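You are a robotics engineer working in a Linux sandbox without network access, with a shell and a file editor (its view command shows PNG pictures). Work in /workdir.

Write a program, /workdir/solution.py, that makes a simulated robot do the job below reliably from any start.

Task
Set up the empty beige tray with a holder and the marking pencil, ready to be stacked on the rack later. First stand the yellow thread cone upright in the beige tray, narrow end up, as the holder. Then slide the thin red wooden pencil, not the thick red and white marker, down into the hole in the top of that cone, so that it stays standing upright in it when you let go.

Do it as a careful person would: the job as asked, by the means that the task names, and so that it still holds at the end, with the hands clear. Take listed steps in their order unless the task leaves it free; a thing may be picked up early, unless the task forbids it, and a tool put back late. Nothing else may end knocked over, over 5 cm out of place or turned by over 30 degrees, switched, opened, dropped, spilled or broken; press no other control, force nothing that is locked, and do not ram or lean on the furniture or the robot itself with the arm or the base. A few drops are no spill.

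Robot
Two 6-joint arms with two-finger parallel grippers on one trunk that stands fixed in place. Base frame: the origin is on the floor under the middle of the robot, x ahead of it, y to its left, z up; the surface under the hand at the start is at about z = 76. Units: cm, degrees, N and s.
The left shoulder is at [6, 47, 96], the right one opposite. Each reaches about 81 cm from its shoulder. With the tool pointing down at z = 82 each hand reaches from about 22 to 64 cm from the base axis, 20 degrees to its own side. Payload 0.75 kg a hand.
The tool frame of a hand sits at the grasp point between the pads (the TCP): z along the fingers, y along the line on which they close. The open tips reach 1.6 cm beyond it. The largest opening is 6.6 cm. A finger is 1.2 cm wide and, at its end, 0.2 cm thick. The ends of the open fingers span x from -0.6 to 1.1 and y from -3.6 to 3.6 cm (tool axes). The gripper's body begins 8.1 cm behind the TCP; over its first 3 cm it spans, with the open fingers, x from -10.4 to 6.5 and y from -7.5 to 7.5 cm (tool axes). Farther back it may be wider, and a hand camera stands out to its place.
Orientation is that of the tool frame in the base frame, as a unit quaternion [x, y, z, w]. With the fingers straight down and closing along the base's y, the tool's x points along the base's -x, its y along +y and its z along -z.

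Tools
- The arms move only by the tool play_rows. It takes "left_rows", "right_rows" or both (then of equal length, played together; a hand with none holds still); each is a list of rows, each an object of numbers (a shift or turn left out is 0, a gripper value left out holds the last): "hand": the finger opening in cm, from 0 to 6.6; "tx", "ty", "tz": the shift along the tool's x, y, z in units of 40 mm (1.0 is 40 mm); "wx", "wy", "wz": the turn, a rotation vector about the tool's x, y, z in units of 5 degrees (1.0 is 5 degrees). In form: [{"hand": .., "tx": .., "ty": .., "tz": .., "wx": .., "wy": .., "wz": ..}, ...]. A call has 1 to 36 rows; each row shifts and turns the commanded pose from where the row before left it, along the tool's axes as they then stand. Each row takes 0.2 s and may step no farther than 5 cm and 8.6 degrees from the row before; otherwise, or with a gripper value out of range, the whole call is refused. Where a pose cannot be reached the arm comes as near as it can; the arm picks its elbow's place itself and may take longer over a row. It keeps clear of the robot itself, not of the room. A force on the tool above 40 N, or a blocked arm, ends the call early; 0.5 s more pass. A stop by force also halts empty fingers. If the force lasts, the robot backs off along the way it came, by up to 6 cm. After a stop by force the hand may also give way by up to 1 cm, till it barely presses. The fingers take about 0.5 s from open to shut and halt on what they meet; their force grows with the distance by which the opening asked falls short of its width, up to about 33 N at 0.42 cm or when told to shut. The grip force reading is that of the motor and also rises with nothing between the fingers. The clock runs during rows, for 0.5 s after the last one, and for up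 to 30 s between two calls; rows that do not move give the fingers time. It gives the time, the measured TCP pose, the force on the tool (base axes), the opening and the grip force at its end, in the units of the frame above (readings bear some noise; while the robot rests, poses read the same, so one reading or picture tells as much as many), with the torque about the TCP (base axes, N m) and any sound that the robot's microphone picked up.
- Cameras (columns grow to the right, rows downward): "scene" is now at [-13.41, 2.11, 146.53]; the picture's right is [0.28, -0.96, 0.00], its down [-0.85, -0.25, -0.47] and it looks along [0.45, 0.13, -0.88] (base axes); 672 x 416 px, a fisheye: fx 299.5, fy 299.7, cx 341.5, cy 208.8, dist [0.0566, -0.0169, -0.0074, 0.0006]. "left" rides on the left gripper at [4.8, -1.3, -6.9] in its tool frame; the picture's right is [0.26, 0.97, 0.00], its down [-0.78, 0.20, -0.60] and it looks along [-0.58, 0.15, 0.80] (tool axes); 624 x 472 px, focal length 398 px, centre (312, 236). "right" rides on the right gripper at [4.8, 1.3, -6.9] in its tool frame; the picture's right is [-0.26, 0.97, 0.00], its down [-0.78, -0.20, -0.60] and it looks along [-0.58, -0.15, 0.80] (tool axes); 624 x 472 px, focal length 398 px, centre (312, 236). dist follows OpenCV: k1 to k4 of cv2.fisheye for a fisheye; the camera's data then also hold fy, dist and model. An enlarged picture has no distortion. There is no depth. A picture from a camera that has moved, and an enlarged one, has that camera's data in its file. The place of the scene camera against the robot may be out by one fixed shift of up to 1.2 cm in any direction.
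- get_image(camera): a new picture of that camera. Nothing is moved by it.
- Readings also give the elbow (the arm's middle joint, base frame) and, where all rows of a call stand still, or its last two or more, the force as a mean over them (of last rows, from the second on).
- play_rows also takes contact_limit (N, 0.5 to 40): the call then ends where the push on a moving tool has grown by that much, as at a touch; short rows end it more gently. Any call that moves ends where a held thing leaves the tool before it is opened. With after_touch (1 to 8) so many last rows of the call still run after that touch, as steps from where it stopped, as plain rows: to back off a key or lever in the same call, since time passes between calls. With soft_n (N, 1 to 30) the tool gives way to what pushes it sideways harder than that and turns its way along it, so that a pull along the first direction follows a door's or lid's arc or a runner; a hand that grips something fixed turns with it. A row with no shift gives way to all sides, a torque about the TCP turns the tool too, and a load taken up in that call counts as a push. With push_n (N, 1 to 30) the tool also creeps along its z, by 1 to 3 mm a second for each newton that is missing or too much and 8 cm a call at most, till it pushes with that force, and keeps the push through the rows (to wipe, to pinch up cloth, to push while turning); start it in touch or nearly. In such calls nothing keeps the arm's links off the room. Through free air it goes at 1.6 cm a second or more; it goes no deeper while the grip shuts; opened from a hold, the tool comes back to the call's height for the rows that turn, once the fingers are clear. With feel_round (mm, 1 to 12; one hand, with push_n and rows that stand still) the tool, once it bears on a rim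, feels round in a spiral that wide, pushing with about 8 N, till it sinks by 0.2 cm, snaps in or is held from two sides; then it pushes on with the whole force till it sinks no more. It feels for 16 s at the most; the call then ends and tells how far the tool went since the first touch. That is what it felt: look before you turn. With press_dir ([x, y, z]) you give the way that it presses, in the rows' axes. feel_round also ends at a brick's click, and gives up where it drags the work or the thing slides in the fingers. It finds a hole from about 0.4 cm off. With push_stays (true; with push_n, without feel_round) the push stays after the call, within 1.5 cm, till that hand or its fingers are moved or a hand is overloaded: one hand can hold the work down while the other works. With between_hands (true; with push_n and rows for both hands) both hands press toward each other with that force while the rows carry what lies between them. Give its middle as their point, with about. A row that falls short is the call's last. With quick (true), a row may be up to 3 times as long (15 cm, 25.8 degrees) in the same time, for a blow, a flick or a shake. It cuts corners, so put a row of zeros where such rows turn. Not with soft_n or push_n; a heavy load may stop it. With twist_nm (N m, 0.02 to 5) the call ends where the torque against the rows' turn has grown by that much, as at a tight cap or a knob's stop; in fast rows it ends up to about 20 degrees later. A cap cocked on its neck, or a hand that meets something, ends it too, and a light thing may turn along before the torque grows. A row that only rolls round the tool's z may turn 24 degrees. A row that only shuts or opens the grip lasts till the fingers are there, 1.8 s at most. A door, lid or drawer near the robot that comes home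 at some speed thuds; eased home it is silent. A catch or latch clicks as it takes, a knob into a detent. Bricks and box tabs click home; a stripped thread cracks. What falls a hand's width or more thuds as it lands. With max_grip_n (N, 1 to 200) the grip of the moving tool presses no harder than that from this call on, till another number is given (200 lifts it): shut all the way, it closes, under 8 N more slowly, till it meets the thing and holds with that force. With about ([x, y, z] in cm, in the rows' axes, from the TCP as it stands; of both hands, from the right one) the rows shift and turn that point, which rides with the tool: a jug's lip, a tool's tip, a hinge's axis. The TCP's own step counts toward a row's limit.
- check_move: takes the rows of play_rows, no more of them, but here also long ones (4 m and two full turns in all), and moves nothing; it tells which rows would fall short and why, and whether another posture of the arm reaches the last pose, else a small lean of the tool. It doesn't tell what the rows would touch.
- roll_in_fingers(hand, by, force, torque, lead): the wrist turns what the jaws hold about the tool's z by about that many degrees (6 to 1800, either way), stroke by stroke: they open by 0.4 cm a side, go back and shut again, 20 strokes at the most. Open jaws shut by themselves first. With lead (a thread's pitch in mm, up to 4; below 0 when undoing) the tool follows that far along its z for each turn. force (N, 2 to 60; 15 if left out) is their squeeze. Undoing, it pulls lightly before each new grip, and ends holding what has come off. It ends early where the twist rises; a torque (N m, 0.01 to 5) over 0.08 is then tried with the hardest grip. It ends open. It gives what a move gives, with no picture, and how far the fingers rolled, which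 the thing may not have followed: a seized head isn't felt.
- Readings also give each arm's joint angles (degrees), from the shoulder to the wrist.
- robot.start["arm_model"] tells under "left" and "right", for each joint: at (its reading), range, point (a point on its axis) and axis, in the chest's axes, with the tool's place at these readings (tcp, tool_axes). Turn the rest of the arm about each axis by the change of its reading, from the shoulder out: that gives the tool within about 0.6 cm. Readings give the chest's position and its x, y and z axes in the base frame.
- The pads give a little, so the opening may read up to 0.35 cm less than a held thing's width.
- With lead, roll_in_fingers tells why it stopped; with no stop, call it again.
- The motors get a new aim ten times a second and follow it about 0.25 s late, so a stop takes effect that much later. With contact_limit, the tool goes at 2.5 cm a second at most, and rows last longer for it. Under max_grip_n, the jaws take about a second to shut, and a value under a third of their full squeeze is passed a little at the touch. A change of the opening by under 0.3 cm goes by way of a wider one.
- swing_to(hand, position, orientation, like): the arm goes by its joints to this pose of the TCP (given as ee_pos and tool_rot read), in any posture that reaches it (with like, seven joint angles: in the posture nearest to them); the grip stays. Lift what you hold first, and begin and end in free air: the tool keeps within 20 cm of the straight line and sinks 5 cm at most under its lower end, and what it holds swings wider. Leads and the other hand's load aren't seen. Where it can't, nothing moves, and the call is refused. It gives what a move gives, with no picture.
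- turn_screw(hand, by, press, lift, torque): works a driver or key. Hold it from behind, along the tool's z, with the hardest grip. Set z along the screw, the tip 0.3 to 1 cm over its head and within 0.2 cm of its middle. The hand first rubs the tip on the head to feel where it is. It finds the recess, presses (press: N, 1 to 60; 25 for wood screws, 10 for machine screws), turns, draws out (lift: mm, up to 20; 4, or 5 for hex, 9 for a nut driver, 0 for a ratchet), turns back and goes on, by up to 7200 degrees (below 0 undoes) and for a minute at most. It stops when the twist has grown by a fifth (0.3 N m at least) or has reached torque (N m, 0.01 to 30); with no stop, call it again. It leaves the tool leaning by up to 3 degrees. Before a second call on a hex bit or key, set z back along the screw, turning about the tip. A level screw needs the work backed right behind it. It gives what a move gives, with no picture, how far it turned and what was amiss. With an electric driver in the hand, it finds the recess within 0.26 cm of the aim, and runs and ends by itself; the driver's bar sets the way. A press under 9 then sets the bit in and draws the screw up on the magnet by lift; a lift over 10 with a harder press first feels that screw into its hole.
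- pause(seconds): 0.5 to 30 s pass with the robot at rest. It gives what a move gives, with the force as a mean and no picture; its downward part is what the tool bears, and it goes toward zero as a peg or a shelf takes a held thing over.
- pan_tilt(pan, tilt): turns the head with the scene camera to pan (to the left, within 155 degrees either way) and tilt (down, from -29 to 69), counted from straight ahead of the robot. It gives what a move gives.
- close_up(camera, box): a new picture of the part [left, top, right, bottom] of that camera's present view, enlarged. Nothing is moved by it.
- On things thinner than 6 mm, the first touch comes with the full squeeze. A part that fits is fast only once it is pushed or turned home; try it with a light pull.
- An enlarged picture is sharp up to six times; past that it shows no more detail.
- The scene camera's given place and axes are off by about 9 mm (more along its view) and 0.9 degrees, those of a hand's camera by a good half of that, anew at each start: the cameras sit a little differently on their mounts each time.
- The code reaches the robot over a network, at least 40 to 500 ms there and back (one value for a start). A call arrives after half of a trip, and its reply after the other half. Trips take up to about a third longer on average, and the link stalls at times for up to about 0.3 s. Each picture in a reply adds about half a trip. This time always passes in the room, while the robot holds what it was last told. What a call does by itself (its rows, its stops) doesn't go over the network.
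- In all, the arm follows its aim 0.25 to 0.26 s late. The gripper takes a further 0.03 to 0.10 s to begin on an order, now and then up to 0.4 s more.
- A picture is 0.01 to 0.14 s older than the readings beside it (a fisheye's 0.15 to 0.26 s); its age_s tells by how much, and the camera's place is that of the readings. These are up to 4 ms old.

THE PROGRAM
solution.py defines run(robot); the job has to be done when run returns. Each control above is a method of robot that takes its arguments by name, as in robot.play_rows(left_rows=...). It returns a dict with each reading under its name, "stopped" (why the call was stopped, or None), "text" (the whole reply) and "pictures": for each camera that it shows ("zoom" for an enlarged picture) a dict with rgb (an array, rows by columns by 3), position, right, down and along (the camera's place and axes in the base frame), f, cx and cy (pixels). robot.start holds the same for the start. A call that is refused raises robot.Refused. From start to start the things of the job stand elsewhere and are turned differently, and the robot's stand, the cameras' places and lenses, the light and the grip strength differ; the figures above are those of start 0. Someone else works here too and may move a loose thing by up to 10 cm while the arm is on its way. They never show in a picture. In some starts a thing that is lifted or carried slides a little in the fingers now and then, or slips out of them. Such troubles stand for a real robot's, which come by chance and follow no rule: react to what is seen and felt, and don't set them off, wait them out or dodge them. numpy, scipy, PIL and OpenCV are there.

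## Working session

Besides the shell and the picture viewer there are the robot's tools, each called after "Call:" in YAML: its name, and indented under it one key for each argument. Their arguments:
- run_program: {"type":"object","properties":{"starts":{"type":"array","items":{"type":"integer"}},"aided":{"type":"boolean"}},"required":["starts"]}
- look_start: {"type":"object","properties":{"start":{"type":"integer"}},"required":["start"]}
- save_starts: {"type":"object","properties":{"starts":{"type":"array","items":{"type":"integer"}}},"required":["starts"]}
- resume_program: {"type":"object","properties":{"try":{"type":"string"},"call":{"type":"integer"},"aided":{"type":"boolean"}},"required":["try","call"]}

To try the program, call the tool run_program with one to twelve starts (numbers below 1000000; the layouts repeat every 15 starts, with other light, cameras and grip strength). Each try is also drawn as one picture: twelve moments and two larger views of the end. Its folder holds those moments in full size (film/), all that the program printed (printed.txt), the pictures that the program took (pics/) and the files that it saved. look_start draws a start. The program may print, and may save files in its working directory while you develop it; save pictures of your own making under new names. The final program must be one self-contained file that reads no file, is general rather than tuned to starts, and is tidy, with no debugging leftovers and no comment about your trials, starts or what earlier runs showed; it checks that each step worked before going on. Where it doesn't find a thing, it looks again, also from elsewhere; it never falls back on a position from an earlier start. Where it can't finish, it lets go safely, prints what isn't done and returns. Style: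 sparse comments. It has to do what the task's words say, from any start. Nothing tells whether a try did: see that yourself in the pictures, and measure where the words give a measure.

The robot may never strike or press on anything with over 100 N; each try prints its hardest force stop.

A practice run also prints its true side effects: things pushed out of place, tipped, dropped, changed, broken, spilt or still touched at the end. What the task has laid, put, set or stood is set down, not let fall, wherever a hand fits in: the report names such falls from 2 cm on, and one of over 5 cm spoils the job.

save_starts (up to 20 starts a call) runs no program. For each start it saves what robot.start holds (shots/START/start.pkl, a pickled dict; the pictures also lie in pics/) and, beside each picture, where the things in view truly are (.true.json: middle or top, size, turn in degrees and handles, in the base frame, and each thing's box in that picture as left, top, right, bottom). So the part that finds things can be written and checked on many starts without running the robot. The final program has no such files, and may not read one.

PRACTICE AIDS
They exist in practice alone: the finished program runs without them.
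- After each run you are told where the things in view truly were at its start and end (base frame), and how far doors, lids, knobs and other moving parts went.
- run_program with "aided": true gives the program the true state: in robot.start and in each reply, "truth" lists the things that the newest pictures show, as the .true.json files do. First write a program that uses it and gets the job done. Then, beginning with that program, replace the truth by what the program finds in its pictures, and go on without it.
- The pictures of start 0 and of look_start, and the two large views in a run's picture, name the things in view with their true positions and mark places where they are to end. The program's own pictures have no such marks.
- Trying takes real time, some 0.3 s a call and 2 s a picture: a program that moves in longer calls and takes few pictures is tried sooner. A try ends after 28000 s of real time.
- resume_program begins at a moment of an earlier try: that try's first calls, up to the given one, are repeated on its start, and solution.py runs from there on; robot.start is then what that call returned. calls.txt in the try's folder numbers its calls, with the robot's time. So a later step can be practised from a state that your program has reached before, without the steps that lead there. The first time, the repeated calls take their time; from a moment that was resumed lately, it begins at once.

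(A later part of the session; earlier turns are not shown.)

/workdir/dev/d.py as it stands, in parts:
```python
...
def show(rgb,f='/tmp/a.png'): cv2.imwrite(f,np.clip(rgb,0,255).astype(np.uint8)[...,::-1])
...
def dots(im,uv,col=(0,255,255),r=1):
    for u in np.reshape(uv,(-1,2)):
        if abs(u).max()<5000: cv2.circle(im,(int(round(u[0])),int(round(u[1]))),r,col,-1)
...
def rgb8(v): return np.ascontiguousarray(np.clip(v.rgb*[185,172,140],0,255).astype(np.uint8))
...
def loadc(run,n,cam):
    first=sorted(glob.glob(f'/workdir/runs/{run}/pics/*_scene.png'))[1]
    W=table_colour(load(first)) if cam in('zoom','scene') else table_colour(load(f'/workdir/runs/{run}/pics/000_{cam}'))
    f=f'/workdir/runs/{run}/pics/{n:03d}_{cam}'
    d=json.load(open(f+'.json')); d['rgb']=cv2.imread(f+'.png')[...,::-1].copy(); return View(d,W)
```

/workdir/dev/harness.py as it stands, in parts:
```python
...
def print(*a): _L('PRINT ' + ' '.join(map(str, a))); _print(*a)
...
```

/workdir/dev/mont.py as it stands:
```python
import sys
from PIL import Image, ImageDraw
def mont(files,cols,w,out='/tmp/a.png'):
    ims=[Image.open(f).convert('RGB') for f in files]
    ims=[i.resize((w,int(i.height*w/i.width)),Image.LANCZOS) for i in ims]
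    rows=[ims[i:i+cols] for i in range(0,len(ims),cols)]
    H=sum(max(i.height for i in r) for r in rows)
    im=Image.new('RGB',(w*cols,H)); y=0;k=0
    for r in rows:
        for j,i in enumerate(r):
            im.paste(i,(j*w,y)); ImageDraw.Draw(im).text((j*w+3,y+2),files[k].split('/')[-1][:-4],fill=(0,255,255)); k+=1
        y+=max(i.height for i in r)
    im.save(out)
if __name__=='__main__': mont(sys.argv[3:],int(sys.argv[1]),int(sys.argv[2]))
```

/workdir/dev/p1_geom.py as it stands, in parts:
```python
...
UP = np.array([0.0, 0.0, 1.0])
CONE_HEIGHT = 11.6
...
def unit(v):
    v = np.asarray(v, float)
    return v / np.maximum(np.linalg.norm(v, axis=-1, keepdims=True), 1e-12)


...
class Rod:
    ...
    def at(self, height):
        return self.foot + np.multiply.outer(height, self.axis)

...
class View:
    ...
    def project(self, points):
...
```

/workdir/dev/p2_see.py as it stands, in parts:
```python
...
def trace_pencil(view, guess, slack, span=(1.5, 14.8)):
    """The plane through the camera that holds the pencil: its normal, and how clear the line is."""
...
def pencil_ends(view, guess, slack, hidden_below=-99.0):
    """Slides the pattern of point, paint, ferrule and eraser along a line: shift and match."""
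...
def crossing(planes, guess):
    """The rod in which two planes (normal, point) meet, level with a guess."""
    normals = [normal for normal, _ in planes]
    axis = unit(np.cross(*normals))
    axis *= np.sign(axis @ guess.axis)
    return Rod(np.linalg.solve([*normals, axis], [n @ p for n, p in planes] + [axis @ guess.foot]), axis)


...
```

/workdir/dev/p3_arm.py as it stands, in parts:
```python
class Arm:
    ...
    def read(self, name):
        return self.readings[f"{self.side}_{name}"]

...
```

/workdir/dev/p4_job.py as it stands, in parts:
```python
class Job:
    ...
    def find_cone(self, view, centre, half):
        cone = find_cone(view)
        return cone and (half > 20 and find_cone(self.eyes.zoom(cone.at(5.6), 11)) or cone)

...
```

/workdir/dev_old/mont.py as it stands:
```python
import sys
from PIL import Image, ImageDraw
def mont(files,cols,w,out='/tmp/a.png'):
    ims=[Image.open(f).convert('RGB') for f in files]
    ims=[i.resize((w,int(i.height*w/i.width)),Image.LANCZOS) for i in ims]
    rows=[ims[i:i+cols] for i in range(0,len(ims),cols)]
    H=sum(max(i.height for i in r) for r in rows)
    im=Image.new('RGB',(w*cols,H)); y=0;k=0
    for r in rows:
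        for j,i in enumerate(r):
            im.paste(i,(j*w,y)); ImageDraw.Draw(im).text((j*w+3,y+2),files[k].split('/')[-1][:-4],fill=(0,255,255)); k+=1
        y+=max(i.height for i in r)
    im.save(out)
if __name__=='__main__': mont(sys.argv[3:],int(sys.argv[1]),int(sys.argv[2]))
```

```bash
cd /workdir && ./lg 011_start8 25 215 | cut -c1-150
```

```text
 25 39.2 track_cone -> Rod([34.66 -21.62 75.83],[-0.03 0.05 1.],tilt 3.2)
 25 39.2 calibrate([-1.52 1.26 -0.41])
 27 41.5 track_cone -> Rod([34.87 -21.74 75.86],[-0.02 0.05 1.],tilt 3.4)
 30 44.9 track_cone -> Rod([34.54 -21.64 75.98],[-0.02 0.05 1.],tilt 3.2)
 32 47.1 track_cone -> Rod([34.61 -21.53 76.19],[-0.03 0.04 1.],tilt 2.8)
 33 49.6 T thread cone ([35.2, -21.2, 81.8], 158.0, 0)
 34 49.6 track_cone -> Rod([34.32 -21.23 76.04],[-0.03 0.04 1.],tilt 2.9)
 34 49.6 carry_cone(Rod([32.69 7.19 76.4],[0. 0. 1.],tilt 0.0))
 35 52.0 T thread cone ([34.8, -21.5, 84.2], 158.0, 1)
 35 52.0 cone_slid()
 36 52.0 track_cone -> Rod([34.07 -21.7 78.63],[-0.02 0.06 1.],tilt 3.6)
 36 52.0 cone_slid -> False
 37 53.7 T thread cone ([34.7, -21.4, 85.7], 158.0, 1)
 37 53.7 cone_slid()
 38 53.7 track_cone -> Rod([34.01 -21.62 80.09],[-0.02 0.05 1.],tilt 3.3)
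 38 53.7 cone_slid -> False
 39 56.2 T thread cone ([34.7, -16.3, 86.9], 163.0, 1)
 39 56.2 cone_slid()
 40 56.2 track_cone -> Rod([34.13 -16.5 80.9],[-0.06 0.03 1.],tilt 3.6)
 40 56.2 cone_slid -> False
 41 58.9 T thread cone ([34.5, -11.3, 85.7], 169.0, 1)
 41 58.9 cone_slid()
 42 58.9 track_cone -> Rod([33.89 -11.47 79.79],[-0.05 0.03 1.],tilt 3.4)
 42 58.9 cone_slid -> False
 43 61.7 T thread cone ([34.3, -6.4, 85.6], 173.0, 1)
 43 61.7 cone_slid()
 44 61.7 track_cone -> Rod([33.61 -6.5 79.85],[-0.05 0.01 1.],tilt 2.8)
 44 61.7 cone_slid -> False
 45 64.3 T thread cone ([34.0, -1.4, 85.4], 177.0, 1)
 45 64.3 cone_slid()
 46 64.3 track_cone -> Rod([33.34 -1.52 79.68],[-0.05 0.02 1.],tilt 2.8)
 46 64.3 cone_slid -> False
 47 66.9 T thread cone ([33.6, 3.6, 85.6], -180.0, 1)
 47 66.9 cone_slid()
 48 66.9 track_cone -> Rod([32.93 3.43 79.86],[-0.05 0.02 1.],tilt 3.4)
 48 66.9 cone_slid -> False
 49 69.2 T thread cone ([33.4, 7.4, 85.4], -178.0, 1)
 49 69.2 cone_slid()
 50 69.2 track_cone -> Rod([32.81 7.18 79.71],[-0.06 0.02 1.],tilt 3.5)
 50 69.2 cone_slid -> False
 50 69.2 follow_tray(Rod([32.69 7.19 76.4],[0. 0. 1.],tilt 0.0))
 51 69.2 find_tray -> (Tray([32.7 7.4 76.],81),0.64)
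 51 69.2 lower_cone()
 52 72.7 T thread cone ([33.4, 7.7, 83.4], -178.0, 1)
 53 74.9 T thread cone ([33.6, 8.0, 82.2], -178.0, 0)
 54 77.0 release(6.60)
 56 81.3 survey()
 61 89.5 find_cone -> Rod([32.97 8.29 76.22],[0. 0. 1.],tilt 0.0)
 62 89.5 find_tray -> (Tray([32.7 7.4 76.],81),0.89)
 63 89.5 holds_pencil -> False
 65 89.5 lying_pencil -> (Rod([46.69 -40.22 76.4],[-0.89 0.45 0.],tilt 90.0),14.48)
 65 89.5 plan_pencil(Rod([32.97 8.29 76.22],[0. 0. 1.],tilt 0.0))
 66 89.5 plan_pencil -> Grasp(right,h14.2,side[0. 0. -1.],p90,f0,roll-128)
 66 89.5 take_pencil(Grasp(right,h14.2,side[0. 0. -1.],p90,f0,roll-128))
 70 103.5 lying_pencil -> (Rod([48.19 -40.09 76.4],[-0.93 0.37 0.],tilt 90.0),6.36)
 73 107.7 lying_pencil -> (Rod([48.02 -39.44 76.4],[-0.93 0.36 0.],tilt 90.0),6.10)
 75 109.2 lying_pencil -> (Rod([48.05 -39.35 76.4],[-0.93 0.36 0.],tilt 90.0),5.84)
 80 117.6 T pencil ([39.4, -37.1, 76.4], -26.0, 2)
 81 119.4 T pencil ([38.8, -37.3, 78.7], -26.0, 3)
 81 119.4 take_pencil -> right
 81 119.4 clear_spot(right)
 81 119.4 clear_spot -> [34. -26. 76.]
 82 122.0 T pencil ([28.3, -32.0, 77.8], -33.0, 13)
 82 122.0 > r n9 p[33.75, -34.69, 92.95] F[0.5, -0.4, -11.2] w0.0 q[24, -3, 0, 120, 0, 66, -135] ['heard: thud']
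 83 123.0 T pencil ([28.3, -31.8, 76.4], -33.0, 0)
 83 123.0 > r n6 p[33.82, -34.62, 93.02] F[-2.7, 0.8, -1.0] w0.0 q[24, -3, 0, 119, 0, 66, -135] stopped in row 2 (right hand): the held thing left the
 83 123.0 PRINT Setback: the right arm was stopped: stopped in row 2 (right hand): the held thing left the tool; the commanded pose is now the measure
 83 123.0 let_go()
 86 128.9 survey()
 89 136.2 find_cone -> Rod([32.98 8.3 76.22],[0. 0. 1.],tilt 0.0)
 90 136.2 find_tray -> (Tray([32.7 7.4 76.],81),0.88)
 91 136.2 holds_pencil -> False
 93 136.2 lying_pencil -> (Rod([34.79 -36.24 76.4],[-0.83 0.56 0.],tilt 90.0),14.68)
 93 136.2 plan_pencil(Rod([32.98 8.3 76.22],[0. 0. 1.],tilt 0.0))
 94 136.2 ? right hand would fall short: row 33, 34, 35, 36 (row 33: the arm would meet the robot's body; short by 0.4 cm and 0.0 degrees; no clear po
 95 136.2 ? right hand would fall short: row 28, 29, 30, 31, 32, 33, 34, 35, 36 (row 28: the arm would meet the robot's body; short by 0.4 cm and 0.0 
 96 136.2 ? right hand would fall short: row 26, 27, 28, 29, 30, 31, 32, 33, 34, 35, 36 (row 26: the arm would meet the robot's body; short by 0.5 cm 
 97 136.2 plan_pencil -> Grasp(right,h14.2,side[0. 0. -1.],p75,f0,roll-99)
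 97 136.2 take_pencil(Grasp(right,h14.2,side[0. 0. -1.],p75,f0,roll-99))
100 148.8 lying_pencil -> (Rod([36.5 -36.52 76.4],[-0.89 0.46 0.],tilt 90.0),6.29)
104 154.2 lying_pencil -> (Rod([36.37 -35.78 76.4],[-0.89 0.46 0.],tilt 90.0),5.62)
108 157.7 lying_pencil -> (Rod([36.42 -35.68 76.4],[-0.89 0.46 0.],tilt 90.0),5.43)
114 167.8 T pencil ([27.9, -32.1, 79.1], -33.0, 3)
114 167.8 take_pencil -> right
114 167.8 clear_spot(right)
114 167.8 clear_spot -> [31. -22.5 76.]
115 170.4 T pencil ([27.7, -32.2, 91.6], -32.0, 3)
116 172.6 T pencil ([35.3, -25.2, 92.8], -32.0, 1)
117 177.7 T pencil ([27.6, -25.6, 93.5], -140.0, 19)
118 183.5 T pencil ([31.5, -22.5, 101.0], 138.0, 88)
118 183.5 check_swivel()
119 183.5 insert_pencil()
122 192.8 T pencil ([33.7, 7.9, 99.5], -166.0, 86)
122 192.8 lower_pencil(left)
124 192.8 track_cone -> Rod([33.55 8.41 75.42],[-0. -0. 1.],tilt 0.1)
124 192.8 track_cone -> Rod([31.92 8.13 75.04],[0.05 -0.02 1.],tilt 2.9)
124 192.8 standing_pencil -> Rod([32.34 7.99 91.04],[0.09 0.02 1.],tilt 5.2)
125 195.7 T pencil ([33.6, 8.1, 98.8], -139.0, 89)
129 197.6 track_cone -> Rod([33.54 8.41 75.44],[-0. -0. 1.],tilt 0.1)
129 197.6 track_cone -> Rod([31.9 8.17 75.06],[0.05 -0.02 1.],tilt 3.1)
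129 197.6 standing_pencil -> Rod([32.98 8.42 90.33],[0. -0. 1.],tilt 0.1)
130 200.7 T pencil ([33.4, 8.0, 98.0], 31.0, 91)
132 200.7 track_cone -> Rod([33.53 8.41 75.45],[-0. -0. 1.],tilt 0.1)
132 200.7 track_cone -> Rod([31.91 8.15 75.06],[0.05 -0.02 1.],tilt 3.1)
132 200.7 standing_pencil -> Rod([32.95 8.34 89.3],[0. -0. 1.],tilt 0.1)
133 204.6 T pencil ([33.6, 7.8, 94.4], -24.0, 90)
137 206.5 track_cone -> Rod([33.53 8.41 75.45],[-0. -0. 1.],tilt 0.2)
137 206.5 track_cone -> Rod([31.92 8.12 75.02],[0.05 -0.02 1.],tilt 3.1)
137 206.5 standing_pencil -> Rod([32.99 8.19 86.02],[-0.02 -0. 1.],tilt 0.9)
138 210.2 T pencil ([33.5, 7.9, 91.7], 51.0, 91)
140 210.2 track_cone -> Rod([33.54 8.41 75.45],[-0. -0. 1.],tilt 0.2)
140 210.2 track_cone -> Rod([31.9 8.15 75.04],[0.05 -0.02 1.],tilt 3.1)
140 210.2 standing_pencil -> Rod([33.08 8.27 83.12],[-0.01 -0. 1.],tilt 0.8)
141 214.1 T pencil ([33.6, 8.1, 88.7], 53.0, 91)
143 214.1 track_cone -> Rod([33.54 8.41 75.47],[-0.01 -0. 1.],tilt 0.4)
143 214.1 track_cone -> Rod([31.92 8.12 75.03],[0.05 -0.02 1.],tilt 3.1)
143 214.1 standing_pencil -> Rod([33.2 8.47 80.1],[-0.02 -0.01 1.],tilt 1.2)
144 217.8 T pencil ([33.5, 8.1, 86.2], 43.0, 91)
146 217.8 track_cone -> Rod([33.51 8.41 75.51],[-0.01 -0. 1.],tilt 0.4)
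146 217.8 track_cone -> Rod([31.92 8.13 75.05],[0.05 -0.02 1.],tilt 2.9)
146 217.8 standing_pencil -> Rod([33.04 8.59 81.03],[-0.01 -0.02 1.],tilt 1.3)
147 221.2 T pencil ([33.6, 8.2, 85.0], 50.0, 91)
151 223.9 track_cone -> Rod([33.47 8.4 75.58],[-0. -0. 1.],tilt 0.3)
151 223.9 track_cone -> Rod([31.95 8.16 75.06],[0.05 -0.02 1.],tilt 3.1)
151 223.9 standing_pencil -> Rod([33.34 8.36 76.38],[-0.02 0. 1.],tilt 1.1)
152 227.3 lower_pencil -> True
152 227.3 release(6.60)
153 229.1 T thread cone ([32.5, 8.1, 82.6], -180.0, 10)
153 229.1 T pencil ([32.1, 8.1, 84.9], 4.0, 97)
154 231.7 T thread cone ([32.5, 3.2, 79.6], 144.0, 86)
154 231.7 T button tray ([36.0, 8.5, 77.0], 86.0, 0)
154 231.7 T pencil ([32.2, 2.8, 78.9], 52.0, 12)
154 231.7 survey()
159 245.2 find_cone -> Rod([35.46 7.99 79.24],[-0.66 -0.73 0.2],tilt 78.7)
160 245.2 find_tray -> (Tray([35.1 8.8 76.],87),0.75)
162 245.2 lying_pencil -> (Rod([30.47 -58.83 76.4],[0.09 1. 0.],tilt 90.0),3.00)
163 245.2 lying_pencil -> (None,0.00)
165 245.2 lying_pencil -> (Rod([30.49 -58.81 76.4],[0.09 1. 0.],tilt 90.0),2.72)
166 245.2 lying_pencil -> (None,0.00)
167 245.2 lying_pencil -> (None,0.00)
168 245.2 lying_pencil -> (None,0.00)
170 245.2 lying_pencil -> (None,0.00)
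171 245.2 lying_pencil -> (None,0.00)
172 245.2 lying_pencil -> (None,0.00)
173 245.2 lying_pencil -> (None,0.00)
175 245.2 lying_pencil -> (None,0.00)
176 245.2 lying_pencil -> (None,0.00)
177 245.2 lying_pencil -> (Rod([30.48 -58.8 76.4],[0.09 1. 0.],tilt 90.0),3.72)
178 245.2 lying_pencil -> (None,0.00)
180 262.9 lying_pencil -> (Rod([32.78 -41.41 76.4],[0.08 -1. -0.],tilt 90.0),-0.96)
180 262.9 lying_pencil -> (Rod([33.68 -52.09 76.4],[-0.09 1. 0.],tilt 90.0),-3.07)
180 262.9 lying_pencil -> (None,0.00)
182 267.1 lying_pencil -> (Rod([33.45 -41.95 76.4],[0.73 -0.68 -0.],tilt 90.0),-4.43)
185 277.2 lying_pencil -> (None,0.00)
185 277.2 lying_pencil -> (None,0.00)
187 281.5 lying_pencil -> (None,0.00)
187 281.5 lying_pencil -> (None,0.00)
189 288.2 take_cone(Grasp(right,h6.8,side[0. 0. -1.],p125,f0,roll-166))
195 303.4 find_cone -> Rod([35.43 7.93 79.23],[-0.67 -0.71 0.22],tilt 77.5)
196 303.4 track_cone -> Rod([36.17 8.76 79.34],[-0.54 -0.83 0.13],tilt 82.4)
196 303.4 calibrate([1.58 0.04 -0.46])
199 307.8 track_cone -> Rod([36.15 8.52 79.81],[-0.55 -0.83 0.04],tilt 87.4)
203 312.1 track_cone -> Rod([35.97 8.54 80.03],[-0.55 -0.83 0.04],tilt 87.5)
206 315.2 track_cone -> Rod([35.98 8.67 80.13],[-0.55 -0.83 0.04],tilt 87.4)
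207 317.6 T thread cone ([33.1, 2.8, 79.6], 143.0, 86)
207 317.6 T button tray ([36.2, 8.2, 77.0], 87.0, 0)
207 317.6 T pencil ([32.7, 2.5, 78.9], 52.0, 13)
208 317.6 track_cone -> Rod([36.55 8.14 80.2],[-0.57 -0.82 0.04],tilt 87.6)
208 317.6 carry_cone(Rod([36.64 8.86 76.4],[0. 0. 1.],tilt 0.0))
209 319.9 T thread cone ([32.5, 1.9, 80.4], 142.0, 85)
209 319.9 T button tray ([35.9, 7.7, 77.0], 86.0, 0)
209 319.9 T pencil ([32.2, 1.6, 79.7], 51.0, 14)
209 319.9 cone_slid()
210 319.9 track_cone -> Rod([36.18 7.22 80.99],[-0.58 -0.81 0.05],tilt 86.9)
210 319.9 cone_slid -> False
211 322.1 T thread cone ([32.6, 2.0, 83.8], 143.0, 85)
211 322.1 T pencil ([32.2, 1.7, 83.0], 51.0, 14)
211 322.1 cone_slid()
212 322.1 track_cone -> Rod([36.25 7.33 84.29],[-0.58 -0.81 0.05],tilt 87.0)
212 322.1 cone_slid -> False
213 324.7 T thread cone ([33.3, 3.4, 84.1], 120.0, 88)
213 324.7 T pencil ([32.8, 3.4, 83.4], 32.0, 7)
213 324.7 cone_slid()
214 324.7 track_cone -> Rod([38.41 6.92 84.94],[-0.83 -0.56 -0.02],tilt 91.1)
214 324.7 cone_slid -> False
215 327.5 T thread cone ([34.2, 4.4, 83.8], 96.0, 83)
215 327.5 T pencil ([33.9, 4.4, 83.0], 7.0, 36)
215 327.5 cone_slid()
```

```bash
cd /workdir && ./lg 011_start8 138 154 all | grep '>' | grep -v track| cut -c1-150; ls runs/011_start8/pics | grep png | awk -F_ '$1>165 && $1<200' | tr '\n' ' '
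```

```text
138 210.2 > r n7 p[32.06, 6.78, 96.76] F[-7.1, -12.7, 7.9] w0.56 q[58, 40, 0, 104, -19, -73, 6] 
140 210.2 standing_pencil -> Rod([33.08 8.27 83.12],[-0.01 -0. 1.],tilt 0.8)
141 214.1 > r n7 p[32.1, 6.89, 93.83] F[-6.6, -11.3, 8.8] w0.56 q[58, 45, 0, 103, -18, -76, 5] 
143 214.1 standing_pencil -> Rod([33.2 8.47 80.1],[-0.02 -0.01 1.],tilt 1.2)
144 217.8 > r n6 p[32.03, 6.92, 91.26] F[-6.3, -11.4, 9.6] w0.56 q[58, 49, 0, 101, -18, -79, 4] 
146 217.8 standing_pencil -> Rod([33.04 8.59 81.03],[-0.01 -0.02 1.],tilt 1.3)
147 221.2 > r n5 p[32.07, 7.02, 90.07] F[-8.7, -10.7, 12.6] w0.56 q[58, 52, 0, 99, -18, -81, 4] 
148 222.5 > r n3 p[32.07, 7.04, 90.06] F[-1.6, -2.9, 12.2] w0.56 q[58, 52, 0, 99, -18, -81, 4] 
149 223.9 > r n3 p[32.11, 7.03, 90.05] F[-0.9, 1.5, 14.2] w0.56 q[58, 52, 0, 99, -18, -81, 4] 
151 223.9 standing_pencil -> Rod([33.34 8.36 76.38],[-0.02 0. 1.],tilt 1.1)
152 227.3 > r n7 {'push_n': 2.5} p[32.18, 7.03, 90.03] F[-1.5, 0.2, 16.1] w0.56 q[58, 52, 0, 99, -18, -81, 4] 
152 227.3 lower_pencil -> True
153 229.1 > r n3 6.6 p[32.66, 6.74, 89.76] F[1.4, 1.7, 16.4] w6.59 q[58, 52, 0, 99, -18, -81, 5] 
154 231.7 > r n8 p[30.05, -1.7, 86.13] F[3.6, 8.8, -5.9] w6.59 q[55, 50, 0, 119, -19, -94, -1] 
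167_zoom.png 168_left.png 170_zoom.png 171_left.png 176_zoom.png 177_left.png 185_scene.png 186_zoom.png 187_zoom.png 188_zoom.png 189_zoom.png 190_zoom.png 191_zoom.png 192_zoom.png 193_zoom.png 194_zoom.png 195_zoom.png 196_zoom.png 197_zoom.png 198_zoom.png 199_zoom.png 
```

```bash
cd /workdir && P=runs/011_start8/pics; ./py dev/mont.py 3 500 $P/167_zoom.png $P/170_zoom.png $P/176_zoom.png $P/168_left.png $P/171_left.png $P/177_left.png
```

```text
(no output)
```

View /tmp/a.png

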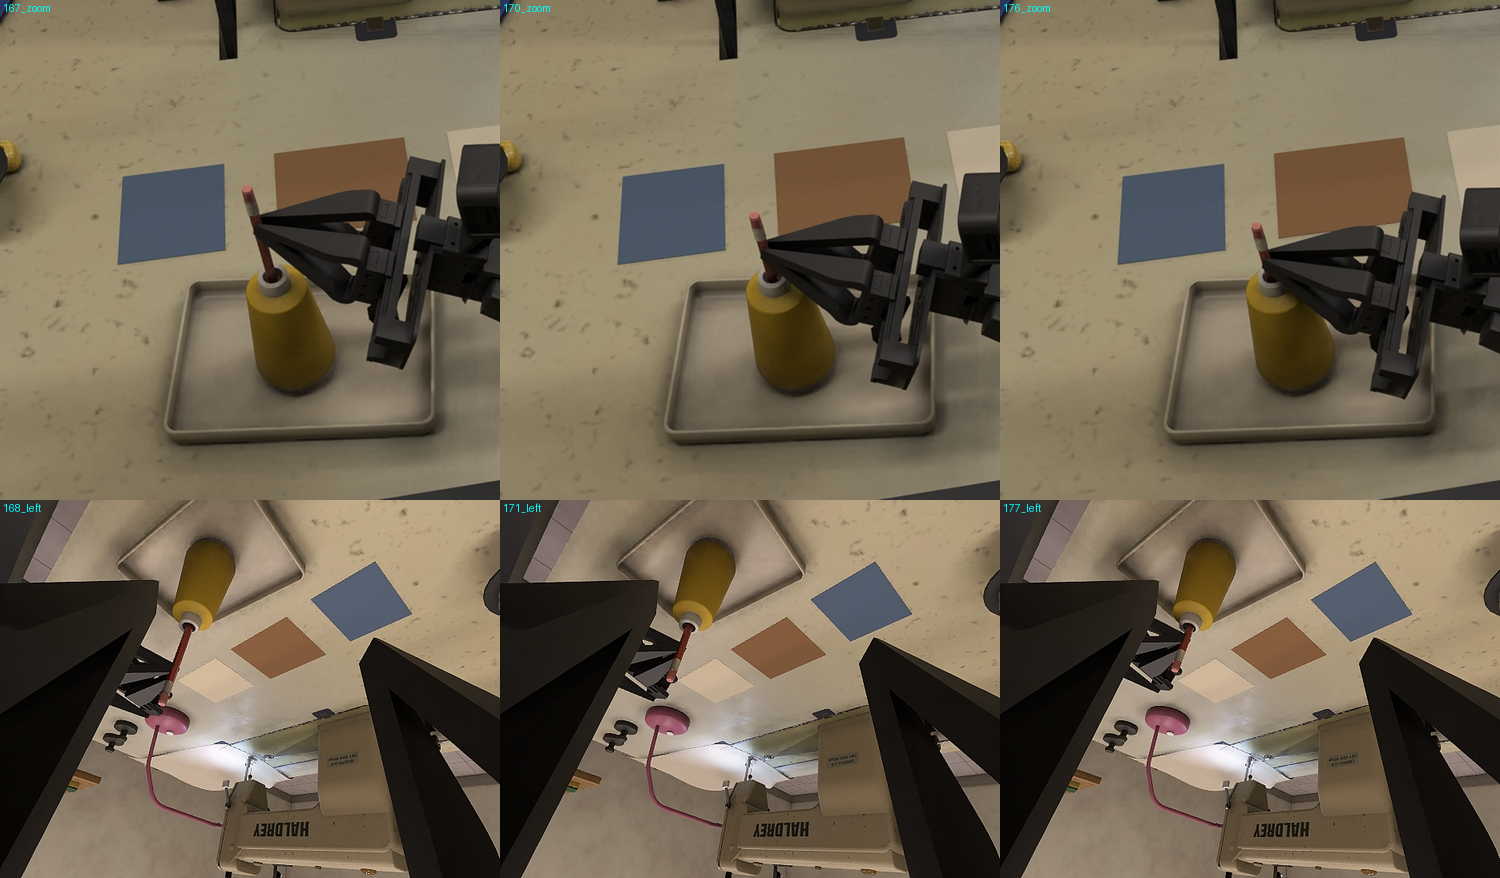

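```bash
cd /workdir && ./lg 011_start8 228 250 | grep -E "holds|find_cone|T |PRINT" | cut -c1-150; grep -n "holds_pencil" runs/011_start8/log.txt | head -5; ls runs/011_start8/pics | grep png | awk -F_ '$1>268 && $1<290' | tr '\n' ' '
```

```text
228 347.3 T thread cone ([37.3, 8.3, 82.8], 5.0, 19)
228 347.3 T button tray ([36.1, 7.9, 77.0], 86.0, 0)
230 351.0 T thread cone ([38.0, 7.4, 82.5], 6.0, 7)
230 351.0 T pencil ([37.6, 7.7, 84.9], 10.0, 96)
231 353.7 T thread cone ([37.4, 7.1, 82.2], -1.0, 0)
231 353.7 T pencil ([37.6, 7.1, 84.9], 32.0, 97)
237 364.8 find_cone -> Rod([38.49 7.46 76.22],[0. 0. 1.],tilt 0.0)
239 364.8 holds_pencil -> False
99: 63  89.5   holds_pencil -> False
137: 91 136.2   holds_pencil -> False
369:239 364.8   holds_pencil -> False
400:268 405.5   holds_pencil -> False
433:297 445.4   holds_pencil -> False
270_scene.png 271_zoom.png 272_zoom.png 273_zoom.png 274_zoom.png 275_zoom.png 276_zoom.png 277_zoom.png 278_zoom.png 279_zoom.png 280_zoom.png 281_zoom.png 282_zoom.png 283_zoom.png 284_zoom.png 285_zoom.png 286_zoom.png 287_zoom.png 288_zoom.png 
```

```bash
cd /workdir && cat > /tmp/t.py <<'E'
exec(open('/workdir/dev/d.py').read())
v=loadc('011_start8',273,'zoom')
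cone=find_cone(v); print(cone)
normal,cl=trace_pencil(v, cone, 1.2, (12.3, 17.0)); print(normal,cl,(cone.at(CONE_HEIGHT) - v.p) @ normal)
pencil = crossing([(normal, v.p), (unit(np.cross(normal, UP)), cone.foot)], cone); print(pencil,pencil.tilt)
print(pencil_ends(v, pencil, 3.5, CONE_HEIGHT))
im=rgb8(v); dots(im,v.project(pencil.at(np.arange(11,19.))))
show(im)
E
./py /tmp/t.py
```

```text
Rod(foot=array([38.4 ,  6.15, 76.23]), axis=array([0., 0., 1.]))
[ 0.07 -1.   -0.06] 0.4834921956062317 -0.2930143561805186
Rod(foot=array([38.37,  6.57, 76.25]), axis=array([ 0.  , -0.06,  1.  ])) 3.5176267180371754
(1.8999999999999808, 2.356163740158081)
```

View /tmp/a.png

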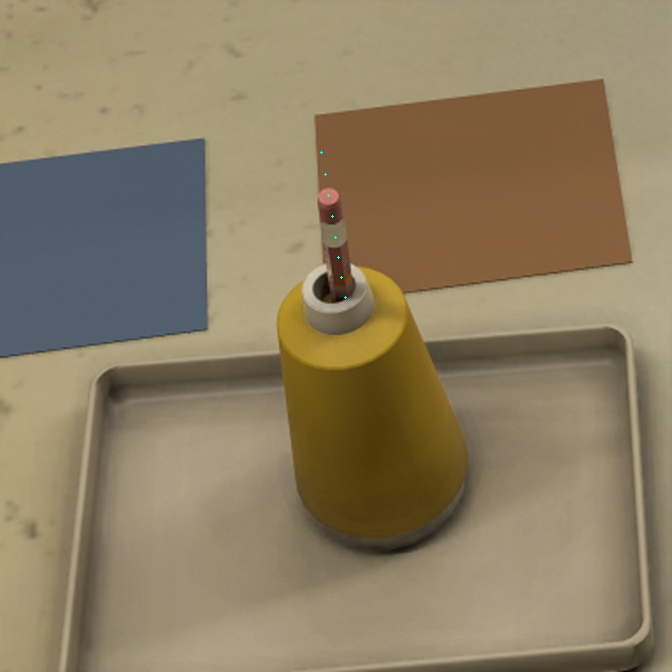

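```bash
cd /workdir && ./lg 011_start20 55 175 all | grep -vE "find_cone|find_tray|survey|holds" | cut -c1-165 | awk '/\? right/{n++; if(n>3) next} {print}' | head -70
```

```text
 56 63.3 lying_pencil -> (Rod([24.54 -24.78 76.4],[-0.14 -0.99 -0.],tilt 90.0),14.98)
 56 63.3 plan_pencil(Rod([31.69 4.73 76.23],[0. 0. 1.],tilt 0.0))
 57 63.3 ? right hand would fall short: row 25, 26, 27, 28, 29, 30, 31, 32, 33, 34, 35, 36 (row 25: the arm would meet the robot's body; short by 1.4 cm and 1.0 degr
 58 63.3 ? right hand would fall short: row 24, 25, 26, 27, 28, 29, 30, 31, 32, 33, 34, 35, 36 (row 24: the arm would meet the robot's body; short by 0.5 cm and 0.0 
 59 63.3 ? right hand would fall short: row 23, 24, 25, 26, 27, 28, 29, 30, 31, 32, 33, 34, 35, 36 (row 23: the arm would meet the robot's body; short by 0.8 cm and 
103 63.3 plan_pencil -> Grasp(right,h13.2,side[-0.34 0.05 -0.94],p75,f0,roll124)
103 63.3 take_pencil(Grasp(right,h13.2,side[-0.34 0.05 -0.94],p75,f0,roll124))
104 80.8 > r n33 p[27.18, -32.9, 100.03] F[-9.1, -8.4, -2.0] w6.59 q[34, -2, 0, 107, -1, 100, 124] 
105 82.6 > r n6 p[27.72, -32.17, 87.03] F[3.3, 0.5, 6.9] w6.59 q[35, 10, 0, 119, 0, 74, 125] 
106 83.4 > r n1 p[27.17, -32.31, 86.76] F[2.5, 2.0, 6.4] w6.59 q[35, 11, 0, 120, 0, 74, 125] 
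107 83.4 lying_pencil -> (Rod([24.25 -22.72 76.4],[-0.18 -0.98 0.],tilt 90.0),6.31)
108 85.1 > r n3 2.6 {'max_grip_n': 200} p[27.12, -32.34, 86.71] F[1.3, 0.6, 5.0] w2.57 q[35, 11, 0, 120, 0, 74, 125] 
109 87.3 > r n8 p[22.35, -35.08, 80.51] F[2.2, 2.9, 7.0] w2.57 q[34, 13, 0, 135, 3, 57, 128] 
110 88.2 > r n1 p[22.35, -35.44, 80.42] F[4.1, 3.8, 6.4] w2.57 q[33, 13, 0, 135, 3, 57, 129] 
111 88.2 lying_pencil -> (Rod([24.72 -23.35 76.4],[-0.21 -0.98 0.],tilt 90.0),6.13)
112 89.4 > r n2 p[22.57, -36.15, 79.59] F[2.5, 4.1, 6.9] w2.57 q[31, 14, 0, 136, 3, 55, 128] 
113 89.4 lying_pencil -> (Rod([24.64 -23.36 76.4],[-0.19 -0.98 0.],tilt 90.0),5.85)
114 90.7 > r n2 p[22.51, -36.37, 78.23] F[0.5, -0.2, 6.1] w2.57 q[31, 17, 0, 136, 2, 52, 128] 
115 91.5 > r n1 p[22.47, -36.22, 78.15] F[0.0, -2.3, 5.9] w2.57 q[32, 17, 0, 136, 2, 52, 128] 
116 93.5 > r n7 {'push_n': 2.5} p[22.48, -36.25, 77.88] F[-1.9, -1.3, 9.8] w2.59 q[32, 17, 0, 136, 2, 51, 128] 
117 95.5 > r n7 {'push_n': 2.5} p[22.49, -36.26, 77.87] F[-5.0, -3.3, 10.9] w2.56 q[32, 17, 0, 136, 2, 51, 128] 
118 96.3 > r n1 p[22.24, -36.4, 78.04] F[1.2, 1.9, -5.9] w2.57 q[32, 17, 0, 136, 2, 52, 128] 
119 97.8 T pencil ([22.3, -33.8, 76.4], 79.0, 54)
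119 97.8 > r n3 1.5 p[22.22, -36.44, 78.08] F[-0.6, -0.7, -6.9] w1.5 q[32, 17, 0, 136, 2, 53, 128] 
120 99.8 > r n7 {'push_n': 2.5} p[22.3, -36.39, 78.05] F[0.4, 0.9, 0.1] w1.5 q[32, 17, 0, 136, 2, 52, 128] 
121 100.6 > r n1 p[22.14, -36.48, 78.31] F[6.0, 3.4, -11.2] w1.5 q[32, 17, 0, 136, 2, 53, 128] 
122 102.0 > r n3 0.0 p[22.08, -36.53, 78.38] F[1.6, 1.3, -11.3] w0.0 q[32, 17, 0, 136, 2, 54, 128] 
122 102.0 PRINT Setback: the fingers did not close on the pencil
122 102.0 let_go()
123 103.5 > r n3 2.6 p[22.07, -36.54, 78.41] F[1.7, 0.5, -10.0] w2.6 q[32, 17, 0, 136, 2, 54, 128] 
124 106.1 > r n10 p[25.3, -34.63, 88.26] F[-0.3, -0.2, -9.5] w2.6 q[31, 6, 0, 124, 2, 77, 129] 
125 107.9 > r n6 p[25.36, -34.73, 99.78] F[0.0, 0.3, -9.8] w2.6 q[31, -5, 0, 112, 2, 100, 130] 
126 115.3 > r n34 p[27.95, -50.15, 111.97] F[2.3, 1.4, -6.2] w2.6 q[-9, -24, 0, 102, 1, 103, -1] 
132 115.3 lying_pencil -> (Rod([24.26 -24.57 76.4],[-0.19 -0.98 -0.],tilt 90.0),14.47)
132 115.3 plan_pencil(Rod([31.68 4.72 76.23],[0. 0. 1.],tilt 0.0))
148 115.3 plan_pencil -> Grasp(right,h14.2,side[-0.34 0.06 -0.94],p90,f0,roll127)
148 115.3 take_pencil(Grasp(right,h14.2,side[-0.34 0.06 -0.94],p90,f0,roll127))
149 127.7 > r n31 p[26.62, -36.56, 100.86] F[1.9, -1.2, 7.5] w2.6 q[21, -13, 0, 116, 7, 93, 114] 
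150 129.5 > r n6 p[26.14, -36.54, 87.92] F[1.8, 2.0, 6.8] w2.6 q[20, 0, 0, 130, 9, 68, 110] 
151 129.5 lying_pencil -> (Rod([24.43 -23.3 76.4],[-0.23 -0.97 0.],tilt 90.0),5.30)
152 131.9 > r n8 p[21.76, -36.93, 80.54] F[3.1, 2.8, 7.2] w2.6 q[21, 6, 0, 144, 15, 48, 111] 
153 132.7 > r n1 p[21.51, -37.14, 80.46] F[5.5, 0.8, 2.3] w2.6 q[20, 6, 0, 145, 15, 48, 112] 
154 132.7 lying_pencil -> (Rod([24.71 -24.07 76.4],[-0.24 -0.97 0.],tilt 90.0),5.12)
155 134.0 > r n2 p[21.77, -37.81, 79.67] F[3.4, 1.7, 6.9] w2.6 q[19, 7, 0, 145, 15, 45, 110] 
156 134.0 lying_pencil -> (Rod([24.91 -24.2 76.4],[-0.25 -0.97 0.],tilt 90.0),5.50)
157 135.2 > r n2 p[21.76, -38.06, 78.11] F[4.8, 2.9, 7.5] w2.6 q[18, 11, 0, 145, 16, 42, 109] 
158 137.3 > r n7 {'push_n': 2.5} p[21.73, -38.12, 77.89] F[3.0, 1.2, 15.4] w2.54 q[18, 11, 0, 146, 16, 42, 109] 
159 138.1 > r n1 p[21.28, -38.25, 78.07] F[5.3, 1.5, -12.6] w2.6 q[18, 11, 0, 146, 16, 43, 109] 
160 139.5 T pencil ([21.3, -33.5, 76.3], 75.0, 130)
160 139.5 > r n3 1.5 p[21.22, -38.28, 78.12] F[2.0, 0.6, -10.9] w1.5 q[18, 11, 0, 146, 16, 43, 110] 
161 141.5 > r n7 {'push_n': 2.5} p[21.32, -38.25, 78.04] F[2.4, 1.3, -1.4] w1.5 q[18, 11, 0, 146, 16, 43, 110] 
162 142.3 > r n1 p[21.22, -38.24, 78.52] F[4.5, 0.3, -12.3] w1.5 q[18, 10, 0, 146, 15, 44, 110] 
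163 143.8 > r n3 0.0 p[21.23, -38.2, 78.62] F[7.1, 2.5, -10.6] w0.0 q[18, 10, 0, 146, 15, 44, 110] 
163 143.8 PRINT Setback: the fingers did not close on the pencil
163 143.8 let_go()
164 145.2 > r n3 2.6 p[21.25, -38.22, 78.64] F[5.1, 2.4, -10.5] w2.6 q[18, 10, 0, 146, 15, 44, 110] 
165 147.8 > r n10 p[24.03, -39.01, 88.79] F[0.0, 0.9, -11.5] w2.6 q[13, -6, 0, 136, 12, 70, 118] 
166 149.6 > r n6 p[23.96, -39.16, 100.0] F[1.3, 0.4, -9.4] w2.6 q[12, -17, 0, 123, 11, 94, 123] 
167 156.7 > r n32 p[28.0, -49.89, 111.97] F[-0.6, 1.3, -10.0] w2.6 q[-8, -25, 0, 103, 1, 102, 0] 
173 156.7 lying_pencil -> (Rod([32.83 -42.26 76.4],[-0.04 -1. -0.],tilt 90.0),-0.80)
174 156.7 lying_pencil -> (Rod([23.96 -24.28 76.4],[-0.29 -0.96 -0.],tilt 90.0),3.72)
```

```bash
cd /workdir && grep -E "plan_pencil ->|push_n|T pencil|PRINT" runs/011_start5/log.txt | sed 's/  */ /g' | cut -c1-150 | sed -n 7,60p
```

```text
111 131.5 > r n7 {'push_n': 2.5} p[22.75, -38.5, 77.87] F[-1.3, -0.1, 9.0] w2.55 q[16, 13, 0, 143, 14, 43, 107] 
112 133.6 > r n7 {'push_n': 2.5} p[22.76, -38.5, 77.86] F[-2.8, -1.3, 10.8] w2.54 q[16, 13, 0, 143, 14, 43, 107] 
114 136.0 T pencil ([22.7, -33.8, 76.4], 80.0, 18)
115 138.2 > r n7 {'push_n': 2.5} p[22.5, -38.67, 78.01] F[4.9, 1.3, -4.3] w1.46 q[16, 12, 0, 143, 14, 44, 107] 
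117 140.6 PRINT Setback: the fingers did not close on the pencil
144 153.6 plan_pencil -> Grasp(right,h14.2,side[-0.34 0.06 -0.94],p90,f0,roll122)
153 176.5 > r n7 {'push_n': 2.5} p[22.3, -38.42, 77.89] F[0.8, 0.8, 8.2] w2.6 q[17, 12, 0, 145, 15, 42, 108] 
154 178.6 > r n7 {'push_n': 2.5} p[22.31, -38.43, 77.87] F[0.2, -0.1, 11.8] w2.56 q[17, 12, 0, 145, 15, 42, 108] 
156 181.0 T pencil ([22.5, -33.8, 76.4], 79.0, 25)
157 183.1 T pencil ([22.5, -33.8, 76.4], 78.0, 18)
157 183.1 > r n7 {'push_n': 2.5} p[21.92, -38.54, 78.07] F[0.5, 0.9, -1.2] w1.48 q[17, 12, 0, 145, 15, 43, 109] 
159 185.5 PRINT Setback: the fingers did not close on the pencil
208 198.8 plan_pencil -> Grasp(right,h14.2,side[-0.34 0.06 -0.94],p60,f0,roll125)
219 228.9 > r n7 {'push_n': 2.5} p[21.9, -36.42, 77.76] F[-7.4, -5.6, 10.2] w2.57 q[38, 24, 0, 130, -5, 61, 141] 
222 233.4 > r n7 {'push_n': 2.5} p[21.88, -36.46, 77.83] F[1.1, 1.0, 0.0] w1.48 q[38, 24, 0, 130, -5, 61, 140] 
224 235.8 PRINT Setback: the fingers did not close on the pencil
358 249.9 plan_pencil -> Grasp(right,h14.2,side[ 0. 0. -1.],p75,f0,roll128)
373 300.7 > r n7 {'push_n': 2.5} p[20.91, -36.33, 81.14] F[1.0, -0.8, 5.4] w2.62 q[44, 1, 0, 147, -11, 45, 156] SHORT 
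375 303.1 PRINT Setback: the fingers did not close on the pencil
534 317.9 plan_pencil -> Grasp(right,h14.2,side[-0.34 0.06 -0.94],p75,f0,roll124)
546 373.2 > r n7 {'push_n': 2.5} p[21.89, -37.43, 77.91] F[0.1, 0.2, 12.1] w2.56 q[29, 16, 0, 139, 3, 50, 128] 
549 377.7 > r n7 {'push_n': 2.5} p[21.55, -37.6, 78.14] F[-3.0, -0.6, 2.4] w1.49 q[29, 16, 0, 138, 3, 52, 128] 
551 380.1 PRINT Setback: the fingers did not close on the pencil
684 393.7 plan_pencil -> Grasp(right,h14.2,side[ 0. 0. -1.],p75,f0,roll129)
699 443.9 > r n7 {'push_n': 2.5} p[20.89, -36.05, 81.29] F[2.3, 0.0, 7.7] w2.61 q[44, 1, 0, 146, -10, 46, 156] SHORT 
701 446.3 PRINT Setback: the fingers did not close on the pencil
859 461.2 plan_pencil -> Grasp(right,h14.2,side[-0.34 0.07 -0.94],p75,f0,roll124)
870 514.4 > r n7 {'push_n': 2.5} p[21.66, -37.48, 77.9] F[0.8, 2.6, 9.8] w2.6 q[29, 16, 0, 139, 3, 50, 129] 
871 516.5 > r n7 {'push_n': 2.5} p[21.67, -37.49, 77.89] F[1.5, 1.8, 9.4] w2.59 q[29, 16, 0, 139, 3, 50, 129] 
873 519.0 T pencil ([22.4, -33.8, 76.4], 78.0, 24)
874 521.1 T pencil ([22.4, -33.8, 76.4], 78.0, 18)
874 521.1 > r n7 {'push_n': 2.5} p[21.44, -37.6, 78.02] F[1.8, 2.8, 2.2] w1.52 q[29, 16, 0, 139, 3, 50, 129] 
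875 522.0 T pencil ([22.3, -33.8, 76.4], 78.0, 36)
876 523.5 PRINT Setback: the fingers did not close on the pencil
1009 537.1 plan_pencil -> Grasp(right,h14.2,side[ 0. 0. -1.],p75,f0,roll130)
1024 587.2 > r n7 {'push_n': 2.5} p[20.75, -35.9, 81.49] F[-0.6, 0.5, 7.0] w2.59 q[45, 1, 0, 146, -10, 46, 156] SHORT 
1026 589.7 PRINT Setback: the fingers did not close on the pencil
1195 604.4 plan_pencil -> Grasp(right,h14.2,side[-0.33 0.07 -0.94],p60,f0,roll127)
1203 657.0 PRINT Setback: the pencil is not where the hand expected it
1349 672.1 plan_pencil -> Grasp(right,h14.2,side[-0.33 0.07 -0.94],p90,f0,roll126)
1360 722.3 > r n7 {'push_n': 2.5} p[21.7, -38.37, 77.88] F[1.9, -2.0, 13.5] w2.57 q[17, 11, 0, 146, 16, 41, 109] 
1362 724.7 T pencil ([22.1, -33.7, 76.4], 76.0, 31)
1363 726.8 T pencil ([22.1, -33.7, 76.4], 76.0, 36)
1363 726.8 > r n7 {'push_n': 2.5} p[21.34, -38.46, 78.08] F[4.0, 1.4, -1.9] w1.49 q[17, 11, 0, 146, 16, 42, 109] 
1365 729.2 PRINT Setback: the fingers did not close on the pencil
1506 742.5 plan_pencil -> Grasp(right,h14.2,side[-0.17 0.04 -0.98],p75,f0,roll130)
1520 794.5 > r n7 {'push_n': 2.5} p[20.55, -36.23, 80.47] F[-0.8, 0.5, 4.9] w2.6 q[38, 6, 0, 143, -1, 49, 143] SHORT 
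1523 799.1 > r n7 {'push_n': 2.5} p[20.27, -36.47, 80.73] F[0.9, -0.6, -0.8] w1.49 q[38, 6, 0, 143, -1, 50, 143] 
1525 801.5 PRINT Setback: the fingers did not close on the pencil
1691 815.3 plan_pencil -> Grasp(right,h14.2,side[-0.33 0.08 -0.94],p60,f0,roll129)
1701 870.9 > r n7 {'push_n': 2.5} p[21.15, -36.4, 78.06] F[-6.3, -4.7, 5.8] w2.6 q[38, 22, 0, 132, -3, 61, 141] 
1702 872.9 > r n7 {'push_n': 2.5} p[21.2, -36.4, 77.8] F[-6.7, -4.6, 10.2] w2.57 q[38, 23, 0, 132, -3, 60, 141] 
1703 875.0 > r n7 {'push_n': 2.5} p[21.21, -36.4, 77.79] F[-6.2, -3.5, 11.4] w2.54 q[38, 23, 0, 132, -3, 60, 141] 
1706 879.5 > r n7 {'push_n': 2.5} p[21.1, -36.52, 77.94] F[0.1, 0.3, 0.1] w1.51 q[38, 23, 0, 132, -3, 61, 141] 
```

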